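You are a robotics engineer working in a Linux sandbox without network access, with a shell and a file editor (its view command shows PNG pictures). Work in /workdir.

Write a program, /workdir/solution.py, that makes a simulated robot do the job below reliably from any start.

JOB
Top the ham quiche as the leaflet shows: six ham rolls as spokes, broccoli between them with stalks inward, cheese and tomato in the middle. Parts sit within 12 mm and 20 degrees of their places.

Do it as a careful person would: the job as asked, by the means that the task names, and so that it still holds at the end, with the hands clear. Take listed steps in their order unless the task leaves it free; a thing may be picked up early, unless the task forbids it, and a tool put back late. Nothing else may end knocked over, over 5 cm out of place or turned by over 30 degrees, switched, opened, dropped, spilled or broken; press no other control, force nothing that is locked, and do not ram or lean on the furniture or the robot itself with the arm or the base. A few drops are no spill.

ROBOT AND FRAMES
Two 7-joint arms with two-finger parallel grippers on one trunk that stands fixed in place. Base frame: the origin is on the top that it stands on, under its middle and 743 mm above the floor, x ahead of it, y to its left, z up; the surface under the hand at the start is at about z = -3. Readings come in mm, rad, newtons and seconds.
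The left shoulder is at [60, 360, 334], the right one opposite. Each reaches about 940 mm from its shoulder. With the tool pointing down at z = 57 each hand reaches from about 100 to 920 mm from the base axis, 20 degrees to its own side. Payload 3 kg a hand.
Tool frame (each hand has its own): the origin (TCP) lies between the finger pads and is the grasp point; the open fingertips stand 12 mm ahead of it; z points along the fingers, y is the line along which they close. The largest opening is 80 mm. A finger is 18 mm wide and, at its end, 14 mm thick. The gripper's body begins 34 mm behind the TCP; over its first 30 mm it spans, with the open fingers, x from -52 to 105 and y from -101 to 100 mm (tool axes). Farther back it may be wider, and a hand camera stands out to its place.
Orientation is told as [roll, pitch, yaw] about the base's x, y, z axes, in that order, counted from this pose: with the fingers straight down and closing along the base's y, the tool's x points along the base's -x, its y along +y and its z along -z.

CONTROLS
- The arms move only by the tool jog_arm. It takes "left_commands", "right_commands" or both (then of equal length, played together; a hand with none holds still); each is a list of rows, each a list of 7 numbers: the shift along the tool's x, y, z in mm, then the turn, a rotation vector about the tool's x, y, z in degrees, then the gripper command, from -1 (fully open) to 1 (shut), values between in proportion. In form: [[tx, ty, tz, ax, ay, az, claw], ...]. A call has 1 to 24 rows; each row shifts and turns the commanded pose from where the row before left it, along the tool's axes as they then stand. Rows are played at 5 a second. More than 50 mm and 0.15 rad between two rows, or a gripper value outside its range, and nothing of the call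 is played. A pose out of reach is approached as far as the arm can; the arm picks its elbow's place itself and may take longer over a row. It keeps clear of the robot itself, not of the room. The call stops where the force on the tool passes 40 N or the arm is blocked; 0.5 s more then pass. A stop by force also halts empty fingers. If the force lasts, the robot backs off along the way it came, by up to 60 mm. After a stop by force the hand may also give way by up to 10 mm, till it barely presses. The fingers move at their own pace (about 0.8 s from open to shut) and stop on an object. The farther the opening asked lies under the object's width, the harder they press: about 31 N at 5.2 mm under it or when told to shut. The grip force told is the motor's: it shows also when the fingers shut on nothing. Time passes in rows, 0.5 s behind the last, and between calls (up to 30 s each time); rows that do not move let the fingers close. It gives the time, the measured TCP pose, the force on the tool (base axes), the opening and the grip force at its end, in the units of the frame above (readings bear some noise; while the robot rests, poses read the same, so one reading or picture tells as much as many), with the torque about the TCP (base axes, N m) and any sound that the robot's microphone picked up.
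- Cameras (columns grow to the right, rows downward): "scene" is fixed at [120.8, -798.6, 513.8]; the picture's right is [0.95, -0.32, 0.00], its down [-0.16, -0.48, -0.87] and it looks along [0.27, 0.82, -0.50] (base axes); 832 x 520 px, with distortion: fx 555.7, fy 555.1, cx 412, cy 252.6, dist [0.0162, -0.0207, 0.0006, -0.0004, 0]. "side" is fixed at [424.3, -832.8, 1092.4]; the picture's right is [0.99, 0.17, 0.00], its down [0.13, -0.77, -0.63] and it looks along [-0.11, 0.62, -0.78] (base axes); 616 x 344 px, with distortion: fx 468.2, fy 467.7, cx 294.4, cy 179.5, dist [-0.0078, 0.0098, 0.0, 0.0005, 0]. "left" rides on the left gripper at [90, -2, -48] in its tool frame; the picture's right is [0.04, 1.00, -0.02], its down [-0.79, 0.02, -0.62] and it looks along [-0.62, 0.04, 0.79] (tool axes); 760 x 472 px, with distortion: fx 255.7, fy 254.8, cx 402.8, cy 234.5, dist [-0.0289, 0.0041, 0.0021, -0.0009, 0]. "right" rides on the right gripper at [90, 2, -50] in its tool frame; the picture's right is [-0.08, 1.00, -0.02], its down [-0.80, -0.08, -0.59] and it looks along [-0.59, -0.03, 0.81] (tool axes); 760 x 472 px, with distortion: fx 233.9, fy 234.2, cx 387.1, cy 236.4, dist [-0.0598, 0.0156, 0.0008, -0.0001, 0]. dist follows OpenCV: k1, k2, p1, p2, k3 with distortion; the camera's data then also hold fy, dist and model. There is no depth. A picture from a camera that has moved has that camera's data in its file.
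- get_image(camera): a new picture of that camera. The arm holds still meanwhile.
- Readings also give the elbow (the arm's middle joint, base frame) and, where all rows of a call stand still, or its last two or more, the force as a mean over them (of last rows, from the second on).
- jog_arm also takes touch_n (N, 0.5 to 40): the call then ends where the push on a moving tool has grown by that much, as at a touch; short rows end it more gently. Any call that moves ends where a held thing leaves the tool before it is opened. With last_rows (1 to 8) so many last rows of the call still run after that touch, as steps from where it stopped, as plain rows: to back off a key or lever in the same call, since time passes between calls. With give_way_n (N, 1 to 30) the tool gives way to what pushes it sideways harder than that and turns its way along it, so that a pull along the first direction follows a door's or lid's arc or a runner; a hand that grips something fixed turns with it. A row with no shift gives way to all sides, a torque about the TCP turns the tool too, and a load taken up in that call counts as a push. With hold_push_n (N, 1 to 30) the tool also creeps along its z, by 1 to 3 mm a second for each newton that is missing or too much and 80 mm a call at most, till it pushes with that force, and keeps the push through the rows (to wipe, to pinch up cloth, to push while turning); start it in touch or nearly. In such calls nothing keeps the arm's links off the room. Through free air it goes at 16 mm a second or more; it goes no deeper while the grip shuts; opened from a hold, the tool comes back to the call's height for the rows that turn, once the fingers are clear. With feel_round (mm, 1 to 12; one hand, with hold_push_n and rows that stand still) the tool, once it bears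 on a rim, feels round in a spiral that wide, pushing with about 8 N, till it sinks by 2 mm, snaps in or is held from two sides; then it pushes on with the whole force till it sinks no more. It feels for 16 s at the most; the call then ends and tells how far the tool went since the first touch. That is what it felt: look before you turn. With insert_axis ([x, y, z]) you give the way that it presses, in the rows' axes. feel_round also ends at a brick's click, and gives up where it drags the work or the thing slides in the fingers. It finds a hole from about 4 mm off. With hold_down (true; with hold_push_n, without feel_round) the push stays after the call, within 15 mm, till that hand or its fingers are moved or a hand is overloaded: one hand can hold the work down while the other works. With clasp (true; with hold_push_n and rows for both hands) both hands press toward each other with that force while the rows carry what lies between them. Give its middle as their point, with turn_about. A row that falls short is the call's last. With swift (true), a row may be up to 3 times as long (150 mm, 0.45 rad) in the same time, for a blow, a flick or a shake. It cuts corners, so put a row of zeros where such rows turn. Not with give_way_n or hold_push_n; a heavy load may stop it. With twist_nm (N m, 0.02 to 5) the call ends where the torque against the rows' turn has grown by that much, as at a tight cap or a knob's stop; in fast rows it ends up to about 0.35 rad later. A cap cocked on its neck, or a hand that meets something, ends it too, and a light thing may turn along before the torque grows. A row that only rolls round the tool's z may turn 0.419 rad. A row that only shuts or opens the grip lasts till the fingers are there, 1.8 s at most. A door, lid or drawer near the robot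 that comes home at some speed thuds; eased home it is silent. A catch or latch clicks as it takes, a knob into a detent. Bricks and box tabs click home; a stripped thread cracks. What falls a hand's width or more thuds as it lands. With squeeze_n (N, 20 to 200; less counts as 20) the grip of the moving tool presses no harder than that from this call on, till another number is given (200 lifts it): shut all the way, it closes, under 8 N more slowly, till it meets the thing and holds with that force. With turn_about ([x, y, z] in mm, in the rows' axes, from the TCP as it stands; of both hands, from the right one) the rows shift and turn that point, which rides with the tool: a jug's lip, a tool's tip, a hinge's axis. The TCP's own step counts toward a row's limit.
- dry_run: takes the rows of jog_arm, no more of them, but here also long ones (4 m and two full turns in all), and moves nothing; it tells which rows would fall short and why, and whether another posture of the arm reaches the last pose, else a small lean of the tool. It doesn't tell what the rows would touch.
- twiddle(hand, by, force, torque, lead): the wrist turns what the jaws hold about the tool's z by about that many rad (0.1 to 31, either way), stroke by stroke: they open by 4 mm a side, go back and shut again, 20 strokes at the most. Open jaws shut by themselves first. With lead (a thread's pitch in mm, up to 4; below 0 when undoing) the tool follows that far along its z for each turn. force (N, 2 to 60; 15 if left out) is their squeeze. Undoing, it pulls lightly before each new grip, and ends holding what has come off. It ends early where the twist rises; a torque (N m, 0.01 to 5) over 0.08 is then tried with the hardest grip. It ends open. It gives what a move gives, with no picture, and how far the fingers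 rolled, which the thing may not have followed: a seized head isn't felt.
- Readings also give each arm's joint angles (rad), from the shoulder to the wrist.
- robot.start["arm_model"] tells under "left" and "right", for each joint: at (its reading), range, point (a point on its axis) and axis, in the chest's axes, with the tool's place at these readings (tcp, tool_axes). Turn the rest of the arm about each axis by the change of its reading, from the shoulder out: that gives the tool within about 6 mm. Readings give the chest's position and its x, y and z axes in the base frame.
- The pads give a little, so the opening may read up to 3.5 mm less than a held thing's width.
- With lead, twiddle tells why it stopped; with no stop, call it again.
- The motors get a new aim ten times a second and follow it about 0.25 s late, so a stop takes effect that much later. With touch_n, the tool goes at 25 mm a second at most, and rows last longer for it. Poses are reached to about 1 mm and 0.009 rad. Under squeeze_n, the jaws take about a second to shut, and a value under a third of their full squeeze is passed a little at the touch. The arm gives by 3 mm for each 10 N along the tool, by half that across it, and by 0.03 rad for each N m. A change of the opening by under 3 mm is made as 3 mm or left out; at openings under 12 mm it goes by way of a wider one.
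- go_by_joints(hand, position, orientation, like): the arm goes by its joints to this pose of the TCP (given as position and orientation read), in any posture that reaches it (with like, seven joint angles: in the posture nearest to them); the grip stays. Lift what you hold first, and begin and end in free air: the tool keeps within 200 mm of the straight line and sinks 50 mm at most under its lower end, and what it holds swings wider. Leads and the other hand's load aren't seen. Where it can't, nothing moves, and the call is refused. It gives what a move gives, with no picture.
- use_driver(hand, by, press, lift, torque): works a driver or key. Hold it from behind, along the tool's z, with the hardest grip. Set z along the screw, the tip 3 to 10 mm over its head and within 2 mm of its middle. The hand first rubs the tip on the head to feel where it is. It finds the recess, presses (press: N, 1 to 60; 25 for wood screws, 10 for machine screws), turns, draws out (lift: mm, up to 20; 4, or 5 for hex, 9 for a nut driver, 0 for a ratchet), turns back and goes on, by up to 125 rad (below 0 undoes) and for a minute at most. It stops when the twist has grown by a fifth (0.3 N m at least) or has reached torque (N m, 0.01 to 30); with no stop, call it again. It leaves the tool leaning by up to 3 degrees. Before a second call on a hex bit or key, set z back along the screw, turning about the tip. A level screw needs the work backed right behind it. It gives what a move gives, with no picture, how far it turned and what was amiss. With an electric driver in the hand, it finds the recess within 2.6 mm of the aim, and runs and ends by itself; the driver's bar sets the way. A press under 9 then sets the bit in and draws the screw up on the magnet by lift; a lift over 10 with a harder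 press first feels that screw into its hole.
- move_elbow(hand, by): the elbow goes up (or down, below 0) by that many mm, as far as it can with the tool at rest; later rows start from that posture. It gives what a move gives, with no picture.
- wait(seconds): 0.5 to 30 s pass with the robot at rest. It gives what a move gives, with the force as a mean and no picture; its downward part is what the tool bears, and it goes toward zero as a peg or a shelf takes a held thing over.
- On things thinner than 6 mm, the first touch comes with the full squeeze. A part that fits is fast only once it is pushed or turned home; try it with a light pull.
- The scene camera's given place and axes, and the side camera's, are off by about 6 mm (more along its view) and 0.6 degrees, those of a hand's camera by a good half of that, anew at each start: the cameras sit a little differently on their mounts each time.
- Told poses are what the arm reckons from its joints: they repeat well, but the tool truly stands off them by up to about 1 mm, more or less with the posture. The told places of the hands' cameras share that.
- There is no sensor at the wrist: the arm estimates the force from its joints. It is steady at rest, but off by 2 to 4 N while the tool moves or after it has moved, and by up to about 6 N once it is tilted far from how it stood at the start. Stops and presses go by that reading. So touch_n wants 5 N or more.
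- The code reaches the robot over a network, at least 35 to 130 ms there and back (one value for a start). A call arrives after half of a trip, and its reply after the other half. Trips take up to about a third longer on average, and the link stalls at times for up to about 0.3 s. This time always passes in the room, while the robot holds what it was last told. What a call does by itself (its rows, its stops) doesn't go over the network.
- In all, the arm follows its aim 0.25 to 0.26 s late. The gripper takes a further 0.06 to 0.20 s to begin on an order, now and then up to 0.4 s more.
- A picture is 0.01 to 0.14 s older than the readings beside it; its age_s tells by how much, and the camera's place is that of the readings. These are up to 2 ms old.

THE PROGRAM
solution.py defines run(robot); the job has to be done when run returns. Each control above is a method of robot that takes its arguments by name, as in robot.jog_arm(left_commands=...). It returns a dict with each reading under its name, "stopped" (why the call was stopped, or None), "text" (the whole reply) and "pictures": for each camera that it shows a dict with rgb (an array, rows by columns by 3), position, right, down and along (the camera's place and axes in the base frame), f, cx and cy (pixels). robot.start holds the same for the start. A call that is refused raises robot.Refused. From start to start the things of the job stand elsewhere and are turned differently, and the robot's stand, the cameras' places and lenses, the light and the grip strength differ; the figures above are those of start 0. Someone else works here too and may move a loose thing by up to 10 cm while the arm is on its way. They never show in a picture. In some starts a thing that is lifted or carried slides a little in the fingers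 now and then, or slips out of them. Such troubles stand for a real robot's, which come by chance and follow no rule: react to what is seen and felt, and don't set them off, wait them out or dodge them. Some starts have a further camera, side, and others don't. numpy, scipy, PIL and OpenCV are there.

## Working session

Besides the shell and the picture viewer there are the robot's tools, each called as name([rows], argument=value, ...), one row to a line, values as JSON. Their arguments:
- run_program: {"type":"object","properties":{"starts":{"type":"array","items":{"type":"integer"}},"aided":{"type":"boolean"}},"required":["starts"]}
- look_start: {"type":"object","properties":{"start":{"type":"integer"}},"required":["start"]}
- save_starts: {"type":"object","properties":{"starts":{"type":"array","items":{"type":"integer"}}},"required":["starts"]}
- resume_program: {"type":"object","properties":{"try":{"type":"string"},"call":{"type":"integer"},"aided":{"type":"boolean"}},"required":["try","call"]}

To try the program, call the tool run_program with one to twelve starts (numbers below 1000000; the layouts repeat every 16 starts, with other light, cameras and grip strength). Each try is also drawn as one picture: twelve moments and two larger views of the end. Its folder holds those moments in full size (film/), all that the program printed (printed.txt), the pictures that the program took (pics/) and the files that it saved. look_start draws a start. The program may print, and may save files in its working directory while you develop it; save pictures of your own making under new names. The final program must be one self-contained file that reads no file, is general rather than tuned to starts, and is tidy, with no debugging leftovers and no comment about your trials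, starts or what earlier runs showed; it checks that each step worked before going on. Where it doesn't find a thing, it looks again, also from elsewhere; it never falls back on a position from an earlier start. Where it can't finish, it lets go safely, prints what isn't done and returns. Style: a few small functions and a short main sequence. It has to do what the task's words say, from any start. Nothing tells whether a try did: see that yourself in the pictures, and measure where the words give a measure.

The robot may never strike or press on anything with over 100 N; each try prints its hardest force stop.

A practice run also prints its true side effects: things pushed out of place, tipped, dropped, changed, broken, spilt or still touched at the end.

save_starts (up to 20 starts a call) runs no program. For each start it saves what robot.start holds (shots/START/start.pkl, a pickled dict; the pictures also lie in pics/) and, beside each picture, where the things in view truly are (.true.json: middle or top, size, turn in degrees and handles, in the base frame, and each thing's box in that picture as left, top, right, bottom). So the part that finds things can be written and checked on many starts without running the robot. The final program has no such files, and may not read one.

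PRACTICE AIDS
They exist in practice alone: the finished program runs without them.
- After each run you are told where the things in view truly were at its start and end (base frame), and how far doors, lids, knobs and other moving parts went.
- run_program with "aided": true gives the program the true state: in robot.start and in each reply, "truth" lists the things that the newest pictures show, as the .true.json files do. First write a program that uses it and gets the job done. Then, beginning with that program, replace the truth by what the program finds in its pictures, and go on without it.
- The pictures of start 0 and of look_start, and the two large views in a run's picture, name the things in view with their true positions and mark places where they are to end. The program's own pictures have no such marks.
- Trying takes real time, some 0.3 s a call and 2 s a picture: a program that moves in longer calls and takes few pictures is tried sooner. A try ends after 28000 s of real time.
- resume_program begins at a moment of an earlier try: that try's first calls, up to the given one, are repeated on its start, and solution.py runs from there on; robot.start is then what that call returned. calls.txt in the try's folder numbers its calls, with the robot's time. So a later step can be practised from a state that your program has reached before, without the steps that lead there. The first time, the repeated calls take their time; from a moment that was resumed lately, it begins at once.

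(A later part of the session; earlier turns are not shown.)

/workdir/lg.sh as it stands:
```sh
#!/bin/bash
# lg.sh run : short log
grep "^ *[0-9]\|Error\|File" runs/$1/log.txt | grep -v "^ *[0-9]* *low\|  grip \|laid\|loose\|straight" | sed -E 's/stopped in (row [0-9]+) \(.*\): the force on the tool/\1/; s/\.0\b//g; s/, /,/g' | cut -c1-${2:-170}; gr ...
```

run_program(starts=[0,4,5,6,7,8,10,13,14,15,27], aided=true)

```text
start 0: the program ran to its end; ended at 1217 s after 791 calls; force stops 0; side effects: none; picture: runs/024_start0/film.png
truly, at the start (base frame, mm): ham quiche middle [319.0, 38.0, 21.0], turned -94.0 degrees; broccoli floret middle [218.0, 446.0, 6.0], turned -37.0 degrees; broccoli floret middle [256.0, 342.0, 10.0], turned 97.0 degrees; broccoli floret middle [291.0, 257.0, 10.0], turned -69.0 degrees; broccoli floret middle [348.0, 337.0, 10.0], turned 173.0 degrees; broccoli floret middle [340.0, 272.0, 10.0], turned 31.0 degrees; ham roll middle [281.0, -192.0, 15.0], turned -155.0 degrees; ham roll middle [286.0, -252.0, 15.0], turned -172.0 degrees; ham roll middle [290.0, -299.0, 15.0], turned 171.0 degrees; ham roll middle [356.0, -150.0, 15.0], turned -159.0 degrees; ham roll middle [367.0, -205.0, 15.0], turned 83.0 degrees; ham roll middle [359.0, -263.0, 15.0], turned 172.0 degrees; goat cheese round middle [371.0, -354.0, 14.0], turned -142.0 degrees; cherry tomato half middle [193.0, -373.0, 6.0], turned -118.0 degrees; quiche leaflet middle [583.0, 21.0, 130.0], turned -88.0 degrees; window handle middle [795.0, -437.0, 484.0], turned to 0.0 degrees (shut 0.0, open 90.0)
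truly, at the end (base frame, mm): ham quiche middle [319.0, 38.0, 21.0], turned -94.0 degrees; broccoli floret middle [256.0, 37.0, 32.0], turned -179.0 degrees; broccoli floret middle [288.0, 89.0, 32.0], turned 119.0 degrees; broccoli floret middle [351.0, -18.0, 32.0], turned -60.0 degrees; broccoli floret middle [383.0, 38.0, 32.0], turned 2.0 degrees; broccoli floret middle [351.0, 92.0, 32.0], turned 61.0 degrees; broccoli floret middle [289.0, -17.0, 32.0], turned -119.0 degrees; ham roll middle [319.0, -20.0, 31.0], turned -90.0 degrees; ham roll middle [369.0, 9.0, 31.0], turned -30.0 degrees; ham roll middle [319.0, 93.0, 31.0], turned -90.0 degrees; ham roll middle [272.0, 66.0, 31.0], turned -30.0 degrees; ham roll middle [270.0, 9.0, 31.0], turned 30.0 degrees; ham roll middle [367.0, 66.0, 31.0], turned -150.0 degrees; goat cheese round middle [319.0, 38.0, 30.0], turned -142.0 degrees; cherry tomato half middle [319.0, 37.0, 45.0], turned 30.0 degrees; small juice bottle middle [349.0, 701.0, 49.0], turned 93.0 degrees
truly, parts that move: window handle turns from 0 (shut) to 90 (open) degrees: 0 at the start, 0 to 0 on the way, 0 at the end
broccoli floret: the fingers got no proper hold of the broccoli floret; looking again
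broccoli floret: the fingers got no proper hold of the broccoli floret; looking again
The quiche is topped.

start 4: the program ran to its end; ended at 638 s after 525 calls; force stops 0; side effects: none; picture: runs/024_start4/film.png
truly, at the start (base frame, mm): ham quiche middle [321.0, -19.0, 18.0], turned -103.0 degrees; broccoli floret middle [287.0, 344.0, 7.0], turned 105.0 degrees; broccoli floret middle [190.0, 360.0, 3.0], turned -58.0 degrees; broccoli floret middle [277.0, 241.0, 7.0], turned 138.0 degrees; broccoli floret middle [381.0, 483.0, 3.0], turned -64.0 degrees; broccoli floret middle [352.0, 305.0, 7.0], turned -28.0 degrees; broccoli floret middle [330.0, 246.0, 7.0], turned 135.0 degrees; ham roll middle [291.0, -187.0, 13.0], turned 157.0 degrees; ham roll middle [298.0, -242.0, 13.0], turned 3.0 degrees; ham roll middle [284.0, -297.0, 13.0], turned -162.0 degrees; ham roll middle [369.0, -183.0, 13.0], turned -53.0 degrees; ham roll middle [388.0, -231.0, 13.0], turned 16.0 degrees; ham roll middle [380.0, -297.0, 13.0], turned -123.0 degrees; goat cheese round middle [311.0, -432.0, 6.0], turned -46.0 degrees; cherry tomato half middle [231.0, -306.0, 8.0], turned 146.0 degrees; quiche leaflet middle [599.0, 88.0, 127.0], turned -87.0 degrees
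truly, at the end (base frame, mm): ham quiche middle [321.0, -21.0, 18.0], turned -103.0 degrees; broccoli floret middle [290.0, 33.0, 29.0], turned 120.0 degrees; broccoli floret middle [190.0, 360.0, 3.0], turned -58.0 degrees; broccoli floret middle [353.0, 35.0, 29.0], turned 59.0 degrees; broccoli floret middle [353.0, -75.0, 29.0], turned -61.0 degrees; broccoli floret middle [291.0, -75.0, 29.0], turned -119.0 degrees; broccoli floret middle [380.0, -21.0, 29.0], turned -5.0 degrees; ham roll middle [291.0, -187.0, 13.0], turned 157.0 degrees; ham roll middle [298.0, -242.0, 13.0], turned 3.0 degrees; ham roll middle [284.0, -297.0, 13.0], turned -162.0 degrees; ham roll middle [369.0, -183.0, 13.0], turned -53.0 degrees; ham roll middle [388.0, -230.0, 13.0], turned 16.0 degrees; ham roll middle [380.0, -297.0, 13.0], turned -123.0 degrees; goat cheese round middle [322.0, -20.0, 27.0], turned -79.0 degrees; cherry tomato half middle [231.0, -306.0, 8.0], turned 146.0 degrees; small juice bottle middle [332.0, 690.0, 46.0], turned 96.0 degrees
truly, parts that move: window handle turns from 0 (shut) to 90 (open) degrees: 0 at the start, 0 to 0 on the way, 0 at the end
broccoli floret: stopped in row 7 (left hand): the held thing left the tool; looking again
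Not done: a broccoli floret could not be put in its place

start 5: the program ran to its end; ended at 379 s after 939 calls; force stops 0; side effects: none; picture: runs/024_start5/film.png
truly, at the start (base frame, mm): ham quiche middle [272.0, 147.0, 19.0], turned -123.0 degrees; broccoli floret middle [313.0, 499.0, 8.0], turned -68.0 degrees; broccoli floret middle [265.0, 434.0, 8.0], turned 45.0 degrees; broccoli floret middle [270.0, 385.0, 8.0], turned 16.0 degrees; broccoli floret middle [388.0, 480.0, 8.0], turned 106.0 degrees; broccoli floret middle [376.0, 400.0, 8.0], turned 88.0 degrees; broccoli floret middle [336.0, 363.0, 8.0], turned -172.0 degrees; ham roll middle [127.0, -57.0, 13.0], turned -25.0 degrees; ham roll middle [120.0, -104.0, 13.0], turned -15.0 degrees; ham roll middle [90.0, -153.0, 13.0], turned -10.0 degrees; ham roll middle [211.0, -51.0, 13.0], turned 157.0 degrees; ham roll middle [209.0, -106.0, 13.0], turned 10.0 degrees; ham roll middle [184.0, -168.0, 13.0], turned 50.0 degrees; goat cheese round middle [10.0, -243.0, 8.0], turned -159.0 degrees; cherry tomato half middle [58.0, -72.0, 10.0], turned -63.0 degrees; quiche leaflet middle [498.0, 68.0, 128.0], turned -104.0 degrees
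truly, at the end (base frame, mm): ham quiche middle [272.0, 147.0, 19.0], turned -123.0 degrees; broccoli floret middle [313.0, 499.0, 8.0], turned -68.0 degrees; broccoli floret middle [265.0, 434.0, 8.0], turned 45.0 degrees; broccoli floret middle [270.0, 385.0, 8.0], turned 16.0 degrees; broccoli floret middle [388.0, 480.0, 8.0], turned 106.0 degrees; broccoli floret middle [376.0, 400.0, 8.0], turned 88.0 degrees; broccoli floret middle [336.0, 363.0, 8.0], turned -172.0 degrees; ham roll middle [127.0, -57.0, 13.0], turned -25.0 degrees; ham roll middle [120.0, -104.0, 13.0], turned -15.0 degrees; ham roll middle [90.0, -153.0, 13.0], turned -10.0 degrees; ham roll middle [211.0, -51.0, 13.0], turned 157.0 degrees; ham roll middle [209.0, -106.0, 13.0], turned 10.0 degrees; ham roll middle [184.0, -168.0, 13.0], turned 50.0 degrees; goat cheese round middle [10.0, -243.0, 8.0], turned -159.0 degrees; cherry tomato half middle [58.0, -72.0, 10.0], turned -63.0 degrees; window handle middle [565.0, -439.0, 482.0], turned to 0.0 degrees (shut 0.0, open 90.0)
truly, parts that move: window handle turns from 0 (shut) to 90 (open) degrees: 0 at the start, 0 to 0 on the way, 0 at the end
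Not done: a cheese round could not be put in its place

start 6: the program ran to its end; ended at 844 s after 454 calls; force stops 0; side effects: none; picture: runs/024_start6/film.png
truly, at the start (base frame, mm): ham quiche middle [335.0, 27.0, 16.0], turned -102.0 degrees; broccoli floret middle [202.0, 446.0, 1.0], turned 123.0 degrees; broccoli floret middle [314.0, 353.0, 5.0], turned -79.0 degrees; broccoli floret middle [313.0, 258.0, 5.0], turned 178.0 degrees; broccoli floret middle [393.0, 339.0, 5.0], turned 86.0 degrees; broccoli floret middle [393.0, 289.0, 5.0], turned 49.0 degrees; broccoli floret middle [367.0, 246.0, 5.0], turned -80.0 degrees; ham roll middle [213.0, -170.0, 10.0], turned -142.0 degrees; ham roll middle [210.0, -222.0, 10.0], turned 168.0 degrees; ham roll middle [196.0, -260.0, 10.0], turned -2.0 degrees; ham roll middle [299.0, -174.0, 10.0], turned -68.0 degrees; ham roll middle [296.0, -226.0, 10.0], turned -178.0 degrees; ham roll middle [294.0, -287.0, 10.0], turned 67.0 degrees; goat cheese round middle [321.0, -332.0, 9.0], turned -66.0 degrees; cherry tomato half middle [205.0, -358.0, 10.0], turned 158.0 degrees; floret plate middle [345.0, 317.0, 5.0], turned -103.0 degrees
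truly, at the end (base frame, mm): ham quiche middle [335.0, 27.0, 16.0], turned -102.0 degrees; broccoli floret middle [399.0, 30.0, 27.0], turned 6.0 degrees; broccoli floret middle [304.0, -27.0, 27.0], turned -120.0 degrees; broccoli floret middle [304.0, 81.0, 27.0], turned 120.0 degrees; broccoli floret middle [366.0, 83.0, 27.0], turned 61.0 degrees; broccoli floret middle [271.0, 27.0, 27.0], turned 179.0 degrees; broccoli floret middle [367.0, -27.0, 27.0], turned -60.0 degrees; ham roll middle [287.0, 53.0, 26.0], turned -30.0 degrees; ham roll middle [335.0, -28.0, 26.0], turned -90.0 degrees; ham roll middle [334.0, 83.0, 26.0], turned 90.0 degrees; ham roll middle [381.0, 0.0, 26.0], turned 150.0 degrees; ham roll middle [381.0, 54.0, 26.0], turned -150.0 degrees; ham roll middle [286.0, -1.0, 26.0], turned -150.0 degrees; goat cheese round middle [335.0, 26.0, 25.0], turned -66.0 degrees; cherry tomato half middle [336.0, 26.0, 39.0], turned -83.0 degrees; small salt pot middle [254.0, 714.0, 18.0], turned 86.0 degrees
broccoli floret: the fingers got no proper hold of the broccoli floret; looking again
The quiche is topped.

start 7: the program ran to its end; ended at 1172 s after 655 calls; force stops 0; side effects: none; picture: runs/024_start7/film.png
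truly, at the start (base frame, mm): ham quiche middle [247.0, -143.0, 18.0], turned -67.0 degrees; broccoli floret middle [129.0, 158.0, 7.0], turned -152.0 degrees; broccoli floret middle [187.0, 85.0, 7.0], turned 83.0 degrees; broccoli floret middle [223.0, 206.0, 7.0], turned 159.0 degrees; broccoli floret middle [207.0, 171.0, 7.0], turned -176.0 degrees; broccoli floret middle [242.0, 126.0, 7.0], turned -64.0 degrees; ham roll middle [261.0, -323.0, 12.0], turned -128.0 degrees; ham roll middle [284.0, -373.0, 12.0], turned -116.0 degrees; ham roll middle [284.0, -437.0, 12.0], turned -171.0 degrees; ham roll middle [356.0, -309.0, 12.0], turned -1.0 degrees; ham roll middle [340.0, -360.0, 12.0], turned 123.0 degrees; ham roll middle [353.0, -418.0, 12.0], turned 179.0 degrees; goat cheese round middle [263.0, -537.0, 11.0], turned 137.0 degrees; cherry tomato half middle [210.0, -456.0, 2.0], turned 116.0 degrees; quiche leaflet middle [529.0, -161.0, 127.0], turned -86.0 degrees; ham board middle [318.0, -411.0, -1.0], turned -81.0 degrees
truly, at the end (base frame, mm): ham quiche middle [247.0, -143.0, 18.0], turned -67.0 degrees; broccoli floret middle [185.0, -144.0, 29.0], turned -179.0 degrees; broccoli floret middle [215.0, -89.0, 29.0], turned 119.0 degrees; broccoli floret middle [278.0, -90.0, 29.0], turned 60.0 degrees; broccoli floret middle [311.0, -142.0, 29.0], turned 0.0 degrees; broccoli floret middle [278.0, -198.0, 29.0], turned -61.0 degrees; broccoli floret middle [216.0, -196.0, 29.0], turned -120.0 degrees; ham roll middle [246.0, -87.0, 28.0], turned -90.0 degrees; ham roll middle [247.0, -200.0, 28.0], turned -90.0 degrees; ham roll middle [294.0, -116.0, 28.0], turned -150.0 degrees; ham roll middle [198.0, -170.0, 28.0], turned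 -150.0 degrees; ham roll middle [294.0, -171.0, 28.0], turned 150.0 degrees; ham roll middle [234.0, 146.0, 6.0], turned -60.0 degrees; goat cheese round middle [247.0, -144.0, 27.0], turned -73.0 degrees; cherry tomato half middle [210.0, -456.0, 2.0], turned 116.0 degrees; brunch leaflet middle [318.0, 757.0, 127.0], turned -76.0 degrees
truly, parts that move: window handle turns from 0 (shut) to 90 (open) degrees: 0 at the start, 0 to 0 on the way, 0 at the end
ham roll: the fingers got no proper hold of the ham roll; looking again
Not done: a ham roll could not be put in its place

start 8: the program ran to its end; ended at 1368 s after 800 calls; force stops 0; side effects: none; picture: runs/024_start8/film.png
truly, at the start (base frame, mm): ham quiche middle [339.0, -103.0, 22.0], turned -82.0 degrees; broccoli floret middle [280.0, 240.0, 11.0], turned -65.0 degrees; broccoli floret middle [164.0, 246.0, 7.0], turned 66.0 degrees; broccoli floret middle [320.0, 270.0, 11.0], turned -44.0 degrees; broccoli floret middle [273.0, 195.0, 11.0], turned -153.0 degrees; broccoli floret middle [336.0, 125.0, 11.0], turned -100.0 degrees; ham roll middle [315.0, -306.0, 17.0], turned -145.0 degrees; ham roll middle [321.0, -388.0, 17.0], turned 90.0 degrees; ham roll middle [371.0, -415.0, 17.0], turned -153.0 degrees; ham roll middle [394.0, -275.0, 17.0], turned -105.0 degrees; ham roll middle [422.0, -334.0, 17.0], turned 11.0 degrees; ham roll middle [446.0, -388.0, 17.0], turned -31.0 degrees; goat cheese round middle [338.0, -515.0, 12.0], turned -57.0 degrees; cherry tomato half middle [240.0, -369.0, 7.0], turned -59.0 degrees; quiche leaflet middle [607.0, -67.0, 131.0], turned -80.0 degrees; ham board middle [395.0, -385.0, 4.0], turned -66.0 degrees
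truly, at the end (base frame, mm): ham quiche middle [340.0, -104.0, 22.0], turned -82.0 degrees; broccoli floret middle [308.0, -159.0, 33.0], turned -121.0 degrees; broccoli floret middle [405.0, -105.0, 33.0], turned 5.0 degrees; broccoli floret middle [310.0, -53.0, 33.0], turned 118.0 degrees; broccoli floret middle [278.0, -106.0, 33.0], turned -178.0 degrees; broccoli floret middle [371.0, -50.0, 33.0], turned 61.0 degrees; broccoli floret middle [372.0, -159.0, 33.0], turned -60.0 degrees; ham roll middle [340.0, -160.0, 33.0], turned -90.0 degrees; ham roll middle [391.0, -76.0, 33.0], turned 30.0 degrees; ham roll middle [390.0, -132.0, 33.0], turned -30.0 degrees; ham roll middle [342.0, -50.0, 33.0], turned -90.0 degrees; ham roll middle [291.0, -133.0, 33.0], turned 29.0 degrees; ham roll middle [291.0, -77.0, 33.0], turned 150.0 degrees; goat cheese round middle [340.0, -104.0, 31.0], turned 6.0 degrees; cherry tomato half middle [339.0, -104.0, 46.0], turned 31.0 degrees; small juice bottle middle [301.0, 596.0, 50.0], turned 99.0 degrees
broccoli floret: the fingers got no proper hold of the broccoli floret; looking again
broccoli floret: the fingers got no proper hold of the broccoli floret; looking again
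broccoli floret: the fingers got no proper hold of the broccoli floret; looking again
The quiche is topped.

start 10: the program ran to its end; ended at 1031 s after 728 calls; force stops 0; side effects: floret broken; tomato half broken; picture: runs/024_start10/film.png
truly, at the start (base frame, mm): ham quiche middle [320.0, -100.0, 20.0], turned -59.0 degrees; broccoli floret middle [217.0, 241.0, 9.0], turned 71.0 degrees; broccoli floret middle [202.0, 172.0, 9.0], turned -20.0 degrees; broccoli floret middle [218.0, 110.0, 9.0], turned -66.0 degrees; broccoli floret middle [301.0, 246.0, 9.0], turned 111.0 degrees; broccoli floret middle [279.0, 50.0, 5.0], turned -53.0 degrees; broccoli floret middle [314.0, 136.0, 9.0], turned 124.0 degrees; ham roll middle [309.0, -292.0, 14.0], turned 168.0 degrees; ham roll middle [321.0, -356.0, 14.0], turned 120.0 degrees; ham roll middle [325.0, -422.0, 14.0], turned 2.0 degrees; ham roll middle [413.0, -317.0, 14.0], turned 0.0 degrees; ham roll middle [408.0, -363.0, 14.0], turned -27.0 degrees; ham roll middle [402.0, -427.0, 14.0], turned 20.0 degrees; goat cheese round middle [407.0, -513.0, 13.0], turned 32.0 degrees; cherry tomato half middle [210.0, -394.0, 5.0], turned -79.0 degrees; quiche leaflet middle [577.0, -85.0, 129.0], turned -77.0 degrees
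truly, at the end (base frame, mm): ham quiche middle [320.0, -100.0, 20.0], turned -59.0 degrees; broccoli floret middle [382.0, -102.0, 31.0], turned 0.0 degrees; broccoli floret middle [290.0, -154.0, 31.0], turned -120.0 degrees; broccoli floret middle [351.0, -155.0, 31.0], turned -60.0 degrees; broccoli floret middle [288.0, -45.0, 31.0], turned 118.0 degrees; broccoli floret middle [259.0, -100.0, 31.0], turned -179.0 degrees; broccoli floret middle [353.0, -45.0, 31.0], turned 60.0 degrees; ham roll middle [320.0, -44.0, 30.0], turned -90.0 degrees; ham roll middle [320.0, -156.0, 30.0], turned -90.0 degrees; ham roll middle [273.0, -71.0, 30.0], turned 150.0 degrees; ham roll middle [369.0, -128.0, 30.0], turned 150.0 degrees; ham roll middle [366.0, -74.0, 30.0], turned 30.0 degrees; ham roll middle [270.0, -129.0, 30.0], turned 30.0 degrees; goat cheese round middle [321.0, -102.0, 29.0], turned -172.0 degrees; cherry tomato half middle [321.0, -98.0, 44.0], turned 9.0 degrees; small juice bottle middle [241.0, 579.0, 48.0], turned 101.0 degrees
cheese round: the fingers got no proper hold of the cheese round; looking again
tomato half: stopped in row 1 (left hand): the held thing left the tool; looking again
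The quiche is topped.

start 13: the program ran to its end; ended at 716 s after 454 calls; force stops 0; side effects: none; picture: runs/024_start13/film.png
truly, at the start (base frame, mm): ham quiche middle [304.0, 5.0, 23.0], turned -102.0 degrees; broccoli floret middle [175.0, 406.0, 9.0], turned 64.0 degrees; broccoli floret middle [280.0, 334.0, 13.0], turned 133.0 degrees; broccoli floret middle [277.0, 252.0, 13.0], turned -11.0 degrees; broccoli floret middle [367.0, 332.0, 13.0], turned 172.0 degrees; broccoli floret middle [374.0, 275.0, 13.0], turned 37.0 degrees; broccoli floret middle [334.0, 235.0, 13.0], turned 33.0 degrees; ham roll middle [263.0, -174.0, 18.0], turned -164.0 degrees; ham roll middle [260.0, -223.0, 18.0], turned -5.0 degrees; ham roll middle [238.0, -290.0, 18.0], turned -27.0 degrees; ham roll middle [350.0, -175.0, 18.0], turned -168.0 degrees; ham roll middle [348.0, -226.0, 18.0], turned -6.0 degrees; ham roll middle [332.0, -297.0, 18.0], turned -44.0 degrees; goat cheese round middle [359.0, -418.0, 12.0], turned 143.0 degrees; cherry tomato half middle [216.0, -352.0, 18.0], turned -96.0 degrees; quiche leaflet middle [578.0, 6.0, 133.0], turned -89.0 degrees
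truly, at the end (base frame, mm): ham quiche middle [304.0, 5.0, 23.0], turned -102.0 degrees; broccoli floret middle [166.0, 392.0, 9.0], turned 105.0 degrees; broccoli floret middle [337.0, 58.0, 35.0], turned 61.0 degrees; broccoli floret middle [271.0, -51.0, 35.0], turned -117.0 degrees; broccoli floret middle [367.0, 4.0, 35.0], turned -1.0 degrees; broccoli floret middle [244.0, 3.0, 35.0], turned -179.0 degrees; broccoli floret middle [273.0, 60.0, 35.0], turned 119.0 degrees; ham roll middle [263.0, -174.0, 18.0], turned -164.0 degrees; ham roll middle [260.0, -223.0, 18.0], turned -5.0 degrees; ham roll middle [238.0, -290.0, 18.0], turned -27.0 degrees; ham roll middle [350.0, -175.0, 18.0], turned -168.0 degrees; ham roll middle [348.0, -226.0, 18.0], turned -6.0 degrees; ham roll middle [332.0, -297.0, 18.0], turned -44.0 degrees; goat cheese round middle [305.0, 2.0, 32.0], turned 144.0 degrees; cherry tomato half middle [216.0, -352.0, 18.0], turned -96.0 degrees; small juice bottle middle [347.0, 702.0, 51.0], turned 92.0 degrees
truly, parts that move: window handle turns from 0 (shut) to 90 (open) degrees: 0 at the start, 0 to 0 on the way, 0 at the end
broccoli floret: the fingers got no proper hold of the broccoli floret; looking again
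broccoli floret: the fingers got no proper hold of the broccoli floret; looking again
Not done: a broccoli floret could not be put in its place

start 14: the program ran to its end; ended at 900 s after 551 calls; force stops 0; side effects: none; picture: runs/024_start14/film.png
truly, at the start (base frame, mm): ham quiche middle [305.0, 48.0, 14.0], turned -84.0 degrees; broccoli floret middle [268.0, 347.0, 3.0], turned -127.0 degrees; broccoli floret middle [153.0, 504.0, -1.0], turned 47.0 degrees; broccoli floret middle [267.0, 271.0, 3.0], turned 157.0 degrees; broccoli floret middle [341.0, 371.0, 3.0], turned 121.0 degrees; broccoli floret middle [308.0, 303.0, 3.0], turned -71.0 degrees; broccoli floret middle [316.0, 240.0, 3.0], turned 161.0 degrees; ham roll middle [262.0, -127.0, 8.0], turned -179.0 degrees; ham roll middle [245.0, -179.0, 8.0], turned 101.0 degrees; ham roll middle [240.0, -239.0, 8.0], turned -176.0 degrees; ham roll middle [319.0, -103.0, 8.0], turned -33.0 degrees; ham roll middle [304.0, -172.0, 8.0], turned 160.0 degrees; ham roll middle [333.0, -251.0, 8.0], turned 152.0 degrees; goat cheese round middle [365.0, -375.0, -3.0], turned -19.0 degrees; cherry tomato half middle [154.0, -267.0, -1.0], turned -131.0 degrees; quiche leaflet middle [567.0, 6.0, 123.0], turned -88.0 degrees
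truly, at the end (base frame, mm): ham quiche middle [305.0, 48.0, 14.0], turned -84.0 degrees; broccoli floret middle [337.0, -6.0, 25.0], turned -62.0 degrees; broccoli floret middle [276.0, -5.0, 25.0], turned -118.0 degrees; broccoli floret middle [274.0, 103.0, 25.0], turned 119.0 degrees; broccoli floret middle [336.0, 103.0, 25.0], turned 62.0 degrees; broccoli floret middle [242.0, 49.0, 25.0], turned -179.0 degrees; broccoli floret middle [368.0, 48.0, 25.0], turned 0.0 degrees; ham roll middle [306.0, -10.0, 24.0], turned 90.0 degrees; ham roll middle [357.0, 77.0, 24.0], turned 30.0 degrees; ham roll middle [306.0, 105.0, 24.0], turned -90.0 degrees; ham roll middle [256.0, 21.0, 24.0], turned -150.0 degrees; ham roll middle [353.0, 21.0, 24.0], turned 150.0 degrees; ham roll middle [258.0, 76.0, 24.0], turned -30.0 degrees; goat cheese round middle [306.0, 49.0, 23.0], turned -19.0 degrees; cherry tomato half middle [307.0, 46.0, 38.0], turned -8.0 degrees; small juice bottle middle [336.0, 744.0, 42.0], turned 92.0 degrees
broccoli floret: stopped in row 16 (left hand): the force on the tool changed by as much as was asked; looking again
The quiche is topped.

start 15: the program ran to its end; ended at 877 s after 487 calls; force stops 0; side effects: none; picture: runs/024_start15/film.png
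truly, at the start (base frame, mm): ham quiche middle [348.0, 104.0, 23.0], turned -70.0 degrees; broccoli floret middle [308.0, 480.0, 12.0], turned -137.0 degrees; broccoli floret middle [209.0, 566.0, 8.0], turned -92.0 degrees; broccoli floret middle [273.0, 403.0, 12.0], turned -63.0 degrees; broccoli floret middle [358.0, 505.0, 12.0], turned 115.0 degrees; broccoli floret middle [347.0, 450.0, 12.0], turned 40.0 degrees; broccoli floret middle [340.0, 378.0, 12.0], turned -122.0 degrees; ham roll middle [282.0, -71.0, 17.0], turned 49.0 degrees; ham roll middle [295.0, -132.0, 17.0], turned 169.0 degrees; ham roll middle [286.0, -187.0, 17.0], turned 107.0 degrees; ham roll middle [371.0, -83.0, 17.0], turned -130.0 degrees; ham roll middle [386.0, -125.0, 17.0], turned -128.0 degrees; ham roll middle [354.0, -183.0, 17.0], turned 169.0 degrees; goat cheese round middle [393.0, -269.0, 16.0], turned 133.0 degrees; cherry tomato half middle [181.0, -93.0, 8.0], turned -57.0 degrees; quiche leaflet middle [586.0, 141.0, 132.0], turned -85.0 degrees
truly, at the end (base frame, mm): ham quiche middle [348.0, 104.0, 23.0], turned -70.0 degrees; broccoli floret middle [319.0, 157.0, 34.0], turned 123.0 degrees; broccoli floret middle [286.0, 103.0, 34.0], turned -180.0 degrees; broccoli floret middle [381.0, 48.0, 34.0], turned -61.0 degrees; broccoli floret middle [410.0, 103.0, 34.0], turned 0.0 degrees; broccoli floret middle [317.0, 48.0, 34.0], turned -119.0 degrees; broccoli floret middle [380.0, 159.0, 34.0], turned 60.0 degrees; ham roll middle [398.0, 75.0, 33.0], turned 150.0 degrees; ham roll middle [300.0, 131.0, 33.0], turned 150.0 degrees; ham roll middle [348.0, 48.0, 33.0], turned 90.0 degrees; ham roll middle [298.0, 75.0, 33.0], turned -149.0 degrees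; ham roll middle [395.0, 130.0, 33.0], turned -150.0 degrees; ham roll middle [348.0, 155.0, 33.0], turned -90.0 degrees; goat cheese round middle [348.0, 101.0, 32.0], turned 162.0 degrees; cherry tomato half middle [349.0, 103.0, 47.0], turned 34.0 degrees; small jam pot middle [289.0, 825.0, 21.0], turned 91.0 degrees
truly, parts that move: window handle turns from 0 (shut) to 90 (open) degrees: 0 at the start, 0 to 0 on the way, 0 at the end
broccoli floret: the left arm fell short; looking again
ham roll: the fingers got no proper hold of the ham roll; looking again
The quiche is topped.

start 27: the program ran to its end; ended at 1287 s after 719 calls; force stops 0; side effects: none; picture: runs/024_start27/film.png
truly, at the start (base frame, mm): ham quiche middle [331.0, 143.0, 21.0], turned 175.0 degrees; broccoli floret middle [281.0, 516.0, 10.0], turned -146.0 degrees; broccoli floret middle [298.0, 458.0, 10.0], turned -134.0 degrees; broccoli floret middle [303.0, 379.0, 10.0], turned -72.0 degrees; broccoli floret middle [379.0, 499.0, 10.0], turned 135.0 degrees; broccoli floret middle [341.0, 457.0, 10.0], turned -131.0 degrees; broccoli floret middle [377.0, 384.0, 10.0], turned 57.0 degrees; ham roll middle [305.0, -29.0, 15.0], turned -135.0 degrees; ham roll middle [276.0, -93.0, 15.0], turned -176.0 degrees; ham roll middle [275.0, -168.0, 15.0], turned 45.0 degrees; ham roll middle [368.0, -46.0, 15.0], turned -63.0 degrees; ham roll middle [347.0, -97.0, 15.0], turned 163.0 degrees; ham roll middle [375.0, -138.0, 15.0], turned 22.0 degrees; goat cheese round middle [373.0, -206.0, 14.0], turned -113.0 degrees; cherry tomato half middle [286.0, -214.0, 16.0], turned 60.0 degrees; quiche leaflet middle [588.0, 140.0, 130.0], turned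 -90.0 degrees
truly, at the end (base frame, mm): ham quiche middle [331.0, 143.0, 21.0], turned 175.0 degrees; broccoli floret middle [394.0, 144.0, 32.0], turned -1.0 degrees; broccoli floret middle [299.0, 200.0, 32.0], turned 114.0 degrees; broccoli floret middle [363.0, 88.0, 32.0], turned -60.0 degrees; broccoli floret middle [268.0, 144.0, 32.0], turned 180.0 degrees; broccoli floret middle [364.0, 198.0, 32.0], turned 60.0 degrees; broccoli floret middle [298.0, 89.0, 32.0], turned -119.0 degrees; ham roll middle [282.0, 115.0, 31.0], turned 30.0 degrees; ham roll middle [331.0, 198.0, 31.0], turned -90.0 degrees; ham roll middle [333.0, 88.0, 31.0], turned 90.0 degrees; ham roll middle [379.0, 173.0, 31.0], turned -150.0 degrees; ham roll middle [282.0, 172.0, 31.0], turned 150.0 degrees; ham roll middle [381.0, 115.0, 31.0], turned -30.0 degrees; goat cheese round middle [332.0, 142.0, 30.0], turned -83.0 degrees; cherry tomato half middle [331.0, 143.0, 45.0], turned 150.0 degrees; small salt pot middle [224.0, 825.0, 23.0], turned 91.0 degrees
broccoli floret: stopped in row 18 (right hand): the force on the tool changed by as much as was asked; looking again
broccoli floret: stopped in row 16 (right hand): the force on the tool changed by as much as was asked; looking again
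ham roll: stopped in row 10 (right hand): the force on the tool changed by as much as was asked; looking again
ham roll: stopped in row 12 (right hand): the force on the tool changed by as much as was asked; looking again
ham roll: stopped in row 8 (right hand): the force on the tool changed by as much as was asked; looking again
The quiche is topped.
```

```bash
cd /workdir; ./lg.sh 024_start10 190; grep " grip " runs/024_start10/log.txt | tr '\n' ';' | sed 's/  */ /g'; echo; ./lg.sh 024_start4 220
```

```text
  125 set up call 118 table -3.6 tall 3244 [[-0.1,-0,7.4,-0.4,0.1,-0.2],[0.6,-0.9,-2.1,-0,-0,-0.1]]
  125 MOVE call 120 right c[408.7,-514.1,12.9]0(0.88) (0,60,0) (0,0,2.5) room 30 -> [320,-100,39,90,0] room 29.6
  168 TROUBLE in pick the fingers got no proper hold of the cheese round 
  227 MOVE call 170 right c[416.5,-484.4,12.9]0(0.90) (0,120,0) (180,0,2.5) room 30 -> [321,-100,39,450,0] room 29.6
  272 MOVE call 191 left b[201.5,172.1,8.9]338(0.75) (5,0,0) (0,20,2.5) room 6.1 -> [285,-161,41,240,20] room 5.1
  307 MOVE call 208 left b[314.8,135.6,8.9]124(0.70) (11,0,0) (180,0,2.5) room 9.9 -> [357,-35,45,240,0] room 3.7
  342 MOVE call 225 left b[352.9,-39.9,31.4]56(0.70) (-12,0,0) (180,0,2.5) room 13.8 -> [346,-56,39,240,0] room 18.2
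  378 MOVE call 243 left b[215.9,241.1,8.9]73(0.67) (-12,0,0) (180,40,2.5) room 6.8 -> [368,-100,42,180,40] room 5.3
  428 MOVE call 263 left b[301.3,245.5,9.1]107(0.65) (-12,0,0) (180,30,2.5) room 6.1 -> [297,-58,42,300,30] room 11.4
  462 MOVE call 279 left b[218,110,8.9]290(0.72) (-12,0,0) (0,10,5) room 5.3 -> [347,-145,43,300,10] room 14.9
  495 SLIDE call 294
  522 slid True
  582 MOVE call 347 left b[278.8,49.8,4.9]305(0.72) (5,0,0) (180,10,2.5) room 8.3 -> [254,-100,40,360,10] room 4.1
  623 MOVE call 366 left h[310.5,-291.6,14.4]168(0.91) (0,0,0) (0,0,5) room 8.8 -> [320,-44,54,270,0] room 7.6
  674 MOVE call 386 right h[320.7,-356.5,14.4]120(0.73) (0,0,0) (180,20,5) room 17.3 -> [321,-154,56,450,20] room 5.9
  708 MOVE call 403 right h[325.4,-422.7,14.4]1(0.83) (0,0,0) (0,10,5) room 28 -> [271,-72,55,150,10] room 6.7
  746 MOVE call 421 right h[408.5,-364.7,14.4]152(0.85) (0,0,0) (180,0,5) room 8.2 -> [369,-72,54,390,0] room 6.1
  778 MOVE call 437 right h[403.2,-427.5,14.4]19(0.89) (0,0,0) (0,0,5) room 30 -> [272,-128,54,390,0] room 6
  810 MOVE call 453 right h[414.4,-318,14.4]-0(0.91) (0,0,0) (0,0,5) room 19 -> [369,-128,54,510,0] room 5.8
  862 plan left t[210,-394.6,4.9]0(0.71) 1 targets True 71 dry runs 0s 
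  862 MOVE call 545 left t[210,-394.6,4.9]0(0.71) (0,30,0) (180,-15,2.5) room 9.8 -> [321,-98,57,240,-15] room 15.3
  884 TROUBLE in jog stopped in row 1 (left hand): the held thing left the tool 
  958 plan left t[208.6,-393.5,4.9]0(0.57) 1 targets False 100 dry runs 0s left hand would fall short: row 8,10 (row 8: the arm would meet the other arm; short by 49 mm and 0.122 rad; anothe
  976 MOVE call 704 right t[208.6,-393.5,4.9]0(0.57) (0,0,0) (0,40,2.5) room 7.3 -> [321,-96,58,90,40] room 21.1
 1031 END real 1375s cpu 147s
 1013 laid [320.5, -99.8] c0:1.5,-1.7,0 b240:2.4,0.9,-0 b180:2.3,0.4,0 b120:4.1,-0.0,-1 b300:4.4,-0.6,-1 b60:4.9,-1.6,-1 b0:3.8,-1.4,-0 h270:4.5,-0.1,-0 h90:3.4,-0.0,-0 h330:4.5,0.9,-1 h150:2.6,-2.5,1 h210:5.6,0.7,-1 h30:0.8,-3.2,2 t0:3.8,2.8,0
 238 grip 39.0 40.6 11.7; 283 grip 0.0 24.8 16.8; 321 grip 0.0 25.2 17.0; 358 grip 0.0 7.0 24.1; 394 grip 0.0 6.6 23.9; 440 grip 0.0 7.8 17.8; 475 grip 0.0 6.6 23.6; 599 grip 0.0 24.5 16.6; 642 grip 15.3 17.3 12.9; 684 grip 15.3 17.2 13.6; 721 grip 15.3 17.2 15.3; 759 grip 15.3 17.0 14.4; 791 grip 15.3 17.2 14.9; 823 grip 15.3 17.2 16.0; 988 grip 21.6 22.4 8.9;
  121 set up call 120 table -5.7 tall 1998 [[-0.6,-1.7,-2,0.1,0.1,0.1],[-0.7,1.6,-2,0.3,0,0]]
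  161 MOVE call 126 right c[311.7,-431.6,8.9]0(0.93) (0,120,0) (0,-15,5) room 30 -> [321,-21,41,450,-15] room 5.4
  194 MOVE call 144 right b[286.6,344.4,6.8]104(0.62) (5,0,0) (0,0,2.5) room 11 -> [287,38,37,120,0] room 5.1
  244 MOVE call 166 left b[276.8,240.3,6.8]137(0.81) (5,0,0) (180,20,2.5) room 7.7 -> [354,37,39,240,20] room 5
  277 MOVE call 183 left b[330.3,245.6,6.8]136(0.75) (5,0,0) (180,10,2.5) room 14.3 -> [389,-22,38,180,10] room 4.1
  294 TROUBLE in jog stopped in row 7 (left hand): the held thing left the tool 
  341 MOVE call 226 left b[352.2,304.7,6.8]331(0.80) (5,0,0) (0,0,2.5) room 16.3 -> [288,-81,37,240,0] room 5.1
  376 MOVE call 243 left b[333.5,207.2,10.9]108(0.79) (11,0,0) (180,0,2.5) room 8.4 -> [396,-22,43,180,0] room 3.5
  411 MOVE call 260 left b[381.1,482.8,2.8]296(0.65) (5,0,0) (0,0,2.5) room 24.1 -> [356,-80,37,300,0] room 5.1
  445 SLIDE call 275
  462 slid True
  518 plan right b[190.5,359.8,2.8]300(0.72) 1 targets False 3 dry runs 0s right hand would fall short: row 8,9,10 (row 8: the arm would meet the robot's body; short by 40 mm and 0.087 rad; another posture of the arm rea
  518 plan right b[190.5,359.8,2.8]300(0.72) 144 targets False 60 dry runs 1s right hand would fall short: row 8,9,10 (row 8: the arm would meet the other arm; short by 22 mm and 0.052 rad; another posture of the arm rea
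  518 SLIDE call 381
  518 slid False
  629 plan right b[190.2,359.5,2.8]300(0.72) 1 targets False 3 dry runs 0s right hand would fall short: row 8,9,10 (row 8: the arm would meet the robot's body; short by 42 mm and 0.087 rad; another posture of the arm rea
  629 plan right b[190.2,359.5,2.8]300(0.72) 144 targets False 60 dry runs 1s right hand would fall short: row 8,9,10,11 (row 8: the arm would meet the other arm; short by 76 mm and 0.157 rad; another posture of the arm 
  629 SLIDE call 523
  629 slid False
  638 END real 1026s cpu 145s
  614 laid [322.0, -21.5] c0:-0.1,1.5,0 b300:3.3,-0.2,-1 b240:3.6,-0.1,-0 b60:5.2,1.2,1 b120:3.9,0.2,1 b0:-1.2,0.0,-6
```

```bash
cd /workdir && ls runs/024_start10; sed -n '/ 862 MOVE/,$p' runs/024_start10/log.txt | cut -c1-230 | grep -v "laid\|plan"; sed -n '546,556p' runs/024_start10/calls.txt | cut -c1-260; grep -n "" runs/024_start10/calls.txt | sed -n '228,236p' | cut -c1-250
```

```text
calls.txt
dev.pkl
dry.txt
film
film.png
log.txt
pics
printed.txt
solution.py
  862 MOVE call 545 left t[210.0,-394.6,4.9]0(0.71) (0, 30, 0) (180, -15, 2.5) room 9.8 -> [321.0, -98.0, 57.0, 240.0, -15.0] room 15.3
  882   low [210.2, -394.3, 13.4, 210.0, -15.0] err [0.6, 0.1, -0.0] F [1.4, 0.0, -0.4] w 38.2 0.1 J [1.0, 1.2, 0.6, 1.2, -0.4, 0.8, -1.2]
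  884 TROUBLE in jog stopped in row 1 (left hand): the held thing left the tool 
  900   straight [-0.1, -1.0, -0.7, 2.5, -0.6, 1.5, 0.6] 897.6 [0.1, -0.8, 0.0, 2.6, 0.0, 1.4, 0.1] None
  928 loose -1 q[320.6,-99.8,18.9]0(0.73) B[358.7,-401.7,1.4]92(0.87) t[208.6,-393.5,4.9]0(0.57)
  958   straight [-0.5, -0.8, -0.4, 2.5, -0.3, 1.4, 0.3] 956.7 [0.1, -0.8, 0.0, 2.6, 0.0, 1.4, 0.1] None
  976   straight [-0.6, -0.8, -0.4, 2.5, -0.3, 1.3, 0.3] 974.0 [0.1, -0.8, 0.0, 2.6, 0.0, 1.4, 0.1] None
  976 MOVE call 704 right t[208.6,-393.5,4.9]0(0.57) (0, 0, 0) (0, 40, 2.5) room 7.3 -> [321.0, -96.0, 58.0, 90.0, 40.0] room 21.1
  986   low [212.8, -393.6, 14.4, 0.0, 40.0] err [0.8, 1.1, 0.9] F [-0.3, 0.3, -0.1] w 34.9 0.0 J [-0.0, 0.3, -0.1, 2.9, -0.1, 0.6, -0.1]
  988   grip 21.6 22.4 8.9
 1003   low [320.5, -96.3, 57.9, 90.0, 40.0] err [0.5, 1.0, 0.3] F [-0.7, -0.2, -0.3] w 22.4 9.1 J [0.8, 0.4, 0.1, 2.4, -0.5, 1.0, -0.2]
 1031 END real 1375s cpu 147s
546 875.1 s jog_arm
547 876.4 s jog_arm
548 876.5 s get_image
549 877.9 s jog_arm
550 882.1 s jog_arm
551 884.0 s jog_arm
552 884.9 s jog_arm
553 887.4 s jog_arm
554 892.8 s jog_arm
555 894.8 s jog_arm
556 897.6 s jog_arm
228:228 350.5 s get_image
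229:229 352.1 s jog_arm
230:230 356.0 s jog_arm
231:231 357.8 s jog_arm
232:232 359.6 s jog_arm
233:233 362.0 s jog_arm
234:234 362.1 s get_image
235:235 363.4 s jog_arm
236:236 367.4 s jog_arm
```

```bash
cd /workdir && for d in runs/00[1-9]* runs/01[0-3]* runs/015* runs/022*; do echo "== $d $(wc -l < $d/printed.txt)"; done | tr '\n' ' '; echo; ls *.py | tr '\n' ' '
```

```text
== runs/002_start0 45 == runs/004_start0 24 == runs/005_start11 3 == runs/006_start11 0 == runs/006_start27 0 == runs/007_start11 0 == runs/008_start11 0 == runs/008_start43 0 == runs/009_start11 0 == runs/009_start43 0 == runs/009_start59 0 == runs/009_start75 0 == runs/010_start11 0 == runs/010_start43 0 == runs/010_start59 0 == runs/011_start11 0 == runs/012_start11 9 == runs/013_start11 0 == runs/015_start15 5 == runs/022_start11 1 
bias.py c1.py c2.py c3.py core.py core_021.py devtail.py dv.py e1.py e2.py e3.py e4.py e5.py e6.py e7.py e8.py e_a.py ed.py lib0.py lib1.py lib2.py mkresume.py mont.py prep.py see.py solution.py t1.py t2.py 
```

```bash
cd /workdir && ls runs/009_start11 runs/010_start11 runs/011_start11 runs/013_start11| tr '\n' ' '; echo; for d in 008_start11 009_start11 010_start11 011_start11; do echo == $d; head -c 1500 runs/$d/log.txt; done; tail -32 runs/010_start11/solution.py | cut -c1-200
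```

```text
runs/009_start11: calls.txt film film.png log.txt pics printed.txt solution.py  runs/010_start11: calls.txt film film.png log.txt pics printed.txt solution.py  runs/011_start11: calls.txt film film.png log.txt pics printed.txt solution.py  runs/013_start11: calls.txt film film.png log.txt pics printed.txt solution.py 
== 008_start11
tomato 27 12 4 40.0>28.2/5 39.0>28.2/4 39.0>28.2/4 39.0>28.2/4 39.0>28.2/4 39.0>28.2/4
tomato 27 7 4 34.2>28.2/4 34.2>28.2/4 34.2>28.2/4 34.2>28.2/4 34.2>28.2/3 34.2>28.2/4
tomato 27 4 4 31.4>28.2/3 31.4>28.2/4 31.4>28.2/4 31.4>28.2/4 31.4>28.2/3 31.4>28.2/4
tomato 27 12 1 39.0>28.2/4 39.0>28.2/4 39.0>28.2/4 39.0>28.2/4 39.0>28.2/4 39.0>28.2/4
tomato 27 7 1 34.2>28.2/4 34.2>28.2/3 34.2>28.2/4 34.2>28.2/3 34.2>28.2/4 34.2>28.2/4
tomato 27 4 1 31.4>28.2/4 31.4>28.2/4 31.4>28.2/4 31.4>28.2/4 31.4>28.2/4 31.4>28.2/4
 [373.3 504.7  16. ] [374.4 505.2  25.4] [0.018, 0.0, -0.782] F [-4.4, -2.9, 28.8] w 41.6 f 0.1  96.0
floret 27 9 4 35.5>27.2/3
floret 26 10 4 36.2>26.6/2
floret 25 11 4 35.5>25.9/5
floret 24 12 4 35.8>25.9/6
floret 23 13 4 35.8>25.3/10
floret 22 14 4 36.5>25.0/15
floret 20 16 4 35.8>24.6/20
floret 0 36 4 35.5>17.3/39
== 009_start11
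shut 0.0/28
42.4:42.6/0,42.6/0(1.4) 42.1:41.9/0,41.9/1(1.0) 41.8:41.9/0,41.9/0(1.0) 41.5:41.9/0,41.9/0(0.9) 41.2:41.6/2,41.6/3(1.1) 40.9:41.6/3,41.6/4(0.9) 40.6:41.6/4,41.6/4(1.0) 40.3:41.6/4,41.6/4(1.0) 40.0:41.3/6,41.3/7(1.0) 39.7:41.3/7,41.3/7(0.9) 39.4:41.3/8,41.3/8(1.1) 39.1:41.3/8,41.3/7(0.9) 38.8:41.0/11,41.0/11(0.9) 38.5:41.0/12,41.0/12(0.9) 38.2:41.0/12,41.0/12(0.9) 37.9:40.6/14,40.6/15(0.9) 37.6:40.6/15,40.6/14(1.0) 37.3:40.6/15,40.6/15(0.9) 37.0:40.6/16,40.6/15(0.9)
== 010_start11
 [ 286.  -214.    21.5] [ 286.5 -213.5   21.1] [-0.002, 0.0, -1.224] F [-0.1, 1.1, 0.8] w 37.8 f 0.1  6.6
25.5:27.5/6,27.5/5 25.0:27.2/7,27.2/8 24.5:26.9/10,26.9/10 24.0:26.6/11,26.6/11 23.5:25.9/13,25.9/13 23.0:25.9/14,25.6/14
== 011_start11
pitch 0 yaw -180..150
125 l...........
150 ll...l.....l
175 pplllllllllp
200 ppplpplpplpp
225 pppppppppppp
250 pppppppppppp
275 ppOOOOOOOOOO
300 OOOOOOOOOOOO
pitch 20 yaw -180..150
125 .....l......
150 ll..lllll..l
175 lllllplppl.l
200 lpllppOOplll
225 pppppOOOOppp
250 ppppOOOOOOpp
275 pppOOOOOOOpp
300 pOOOOOOOOOOO
pitch 40 yaw -180..150
125 .....lll....
150 ....lOOOl...
175 ll.lOOOOOl..
200 llllOOOOOpll
225 lllpOOOOOOpl
250 lppOOOOOOOpp
275 lppOOOOOOOpp
300 lOOOOOOOOOOO
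pitch -20 yaw -180..150
125 ll.........l
150 ppl.......lp
175 pppl.l.llllp
200 pOpllpllllpp
225 OOOppplppppO
250 OOOOppppppOO
275 OOOOpppppOOO
300 OOOOOOOOOOOO
([377.0, 384.0, 10.0], 57.0) [371.  374.3  27.3] [371.  374.3  27.3] [-0.003, 0.0, 0.993] F [0.1, 0.3, 3.7] w 20.5 f 0.1 stopped in row 5 (left hand): the force on the tool changed by as much as was asked; the c 26.2
   -12 0 6.5 7.0/0 7.0/0 [291.0, 506.0, 10.0] -146.0 0
([385.0, 377.0, 10.0], 57.0) [376.7 363.7  33.8] [376.7 363.7  33.8] [-0.002, 0.002, 0.991] F [0.1, 2.2, 4.7] w 19.8 f 0.0 stopped in row 3 (left hand): the force on the tool changed by as much as was asked; the c 35.7
   -15 0 6.5 5.8/1 5.8/0 [289.0, 506.0, 10.0] -145.0 0
([389.0, 372.0, 10.0], 56.0) [379.1 357.   23.8] [379.1 357.   23.8] [0.004, -0.004, 1.187] F [-0.6, -0.2, 3.4] w 19.8 f 0.2 stopped in row 5 (left hand): the force on the tool changed by as much as was asked; the c 45.6
   -18 12 6.5 7.4/0 7.4/0 [319.0, 481.0, 10.0] -150.0 0
([394.0, 363.0, 10.0], 54.0) [385.9 352.6    def go(s,*way,step=45,**kw):
        rows=s.rows(way,step)
        for i in range(0,len(rows),24):
            s.r=s.robot.jog_arm(**{s.name+'_commands':rows[i:i+24]},**kw)
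            if s.r['stopped']: s.end=(s.p,s.R); break
        s.cp,s.cR=s.end
        return s.r
    def grip(s,w,n=1,**kw):
        s.open=w
        s.r=s.robot.jog_arm(**{s.name+'_commands':[[0,0,0,0,0,0,1-w/40]]*n},**kw); return s.r
    def cam_to(s,c,R,**kw):
        return s.go((np.array(c)-R@s.cam_p,R),**kw)
    def pic(s):
        s.ri=s.robot.get_image(camera=s.name); return s.ri['pictures'][s.name]

log=open('log.txt','w')
def P(*a): print(*a,file=log,flush=True)
def show(A,tag=''): P(tag,np.round(A.cp,1),A.p,A.r[A.name+'_orientation'],'F',A.r[A.name+'_wrist_force'],'w',A.r[A.name+'_grip_width'],'f',A.r[A.name+'_grip_force'],(A.r['stopped'] or '')[:90],A.r['cl
def run(robot):
    L,R=Arm(robot,'left'),Arm(robot,'right')
    R.go((R.p+[0,0,80],None),([380,-242,300],att()))
    A=R
    def wf(): return '%.1f/%.0f'%(A.r[A.name+'_grip_width'],A.r[A.name+'_grip_force'])
    def rows(ws,**kw):
        A.open=ws[-1]; A.r=robot.jog_arm(**{A.name+'_commands':[[0,0,0,0,0,0,1-w/40] for w in ws]},**kw)
    A.open=38
    A.go(([286,-214,120],att(-70)),([286,-214,50],None)); A.go(([286,-214,21.5],None),step=10); show(A)
    o=[]
    for w in np.arange(25.5,22.9,-.5):
        rows([37]); rows([w]); a=wf(); A.go(([286,-214,70],None)); A.r=robot.wait(seconds=10); o.append('%.1f:%s,%s'%(w,a,wf()));A.go(([286,-214,21.5],None),step=10)
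    P(*o)
    rows([38]); A.go(([286,-214,120],None))
```

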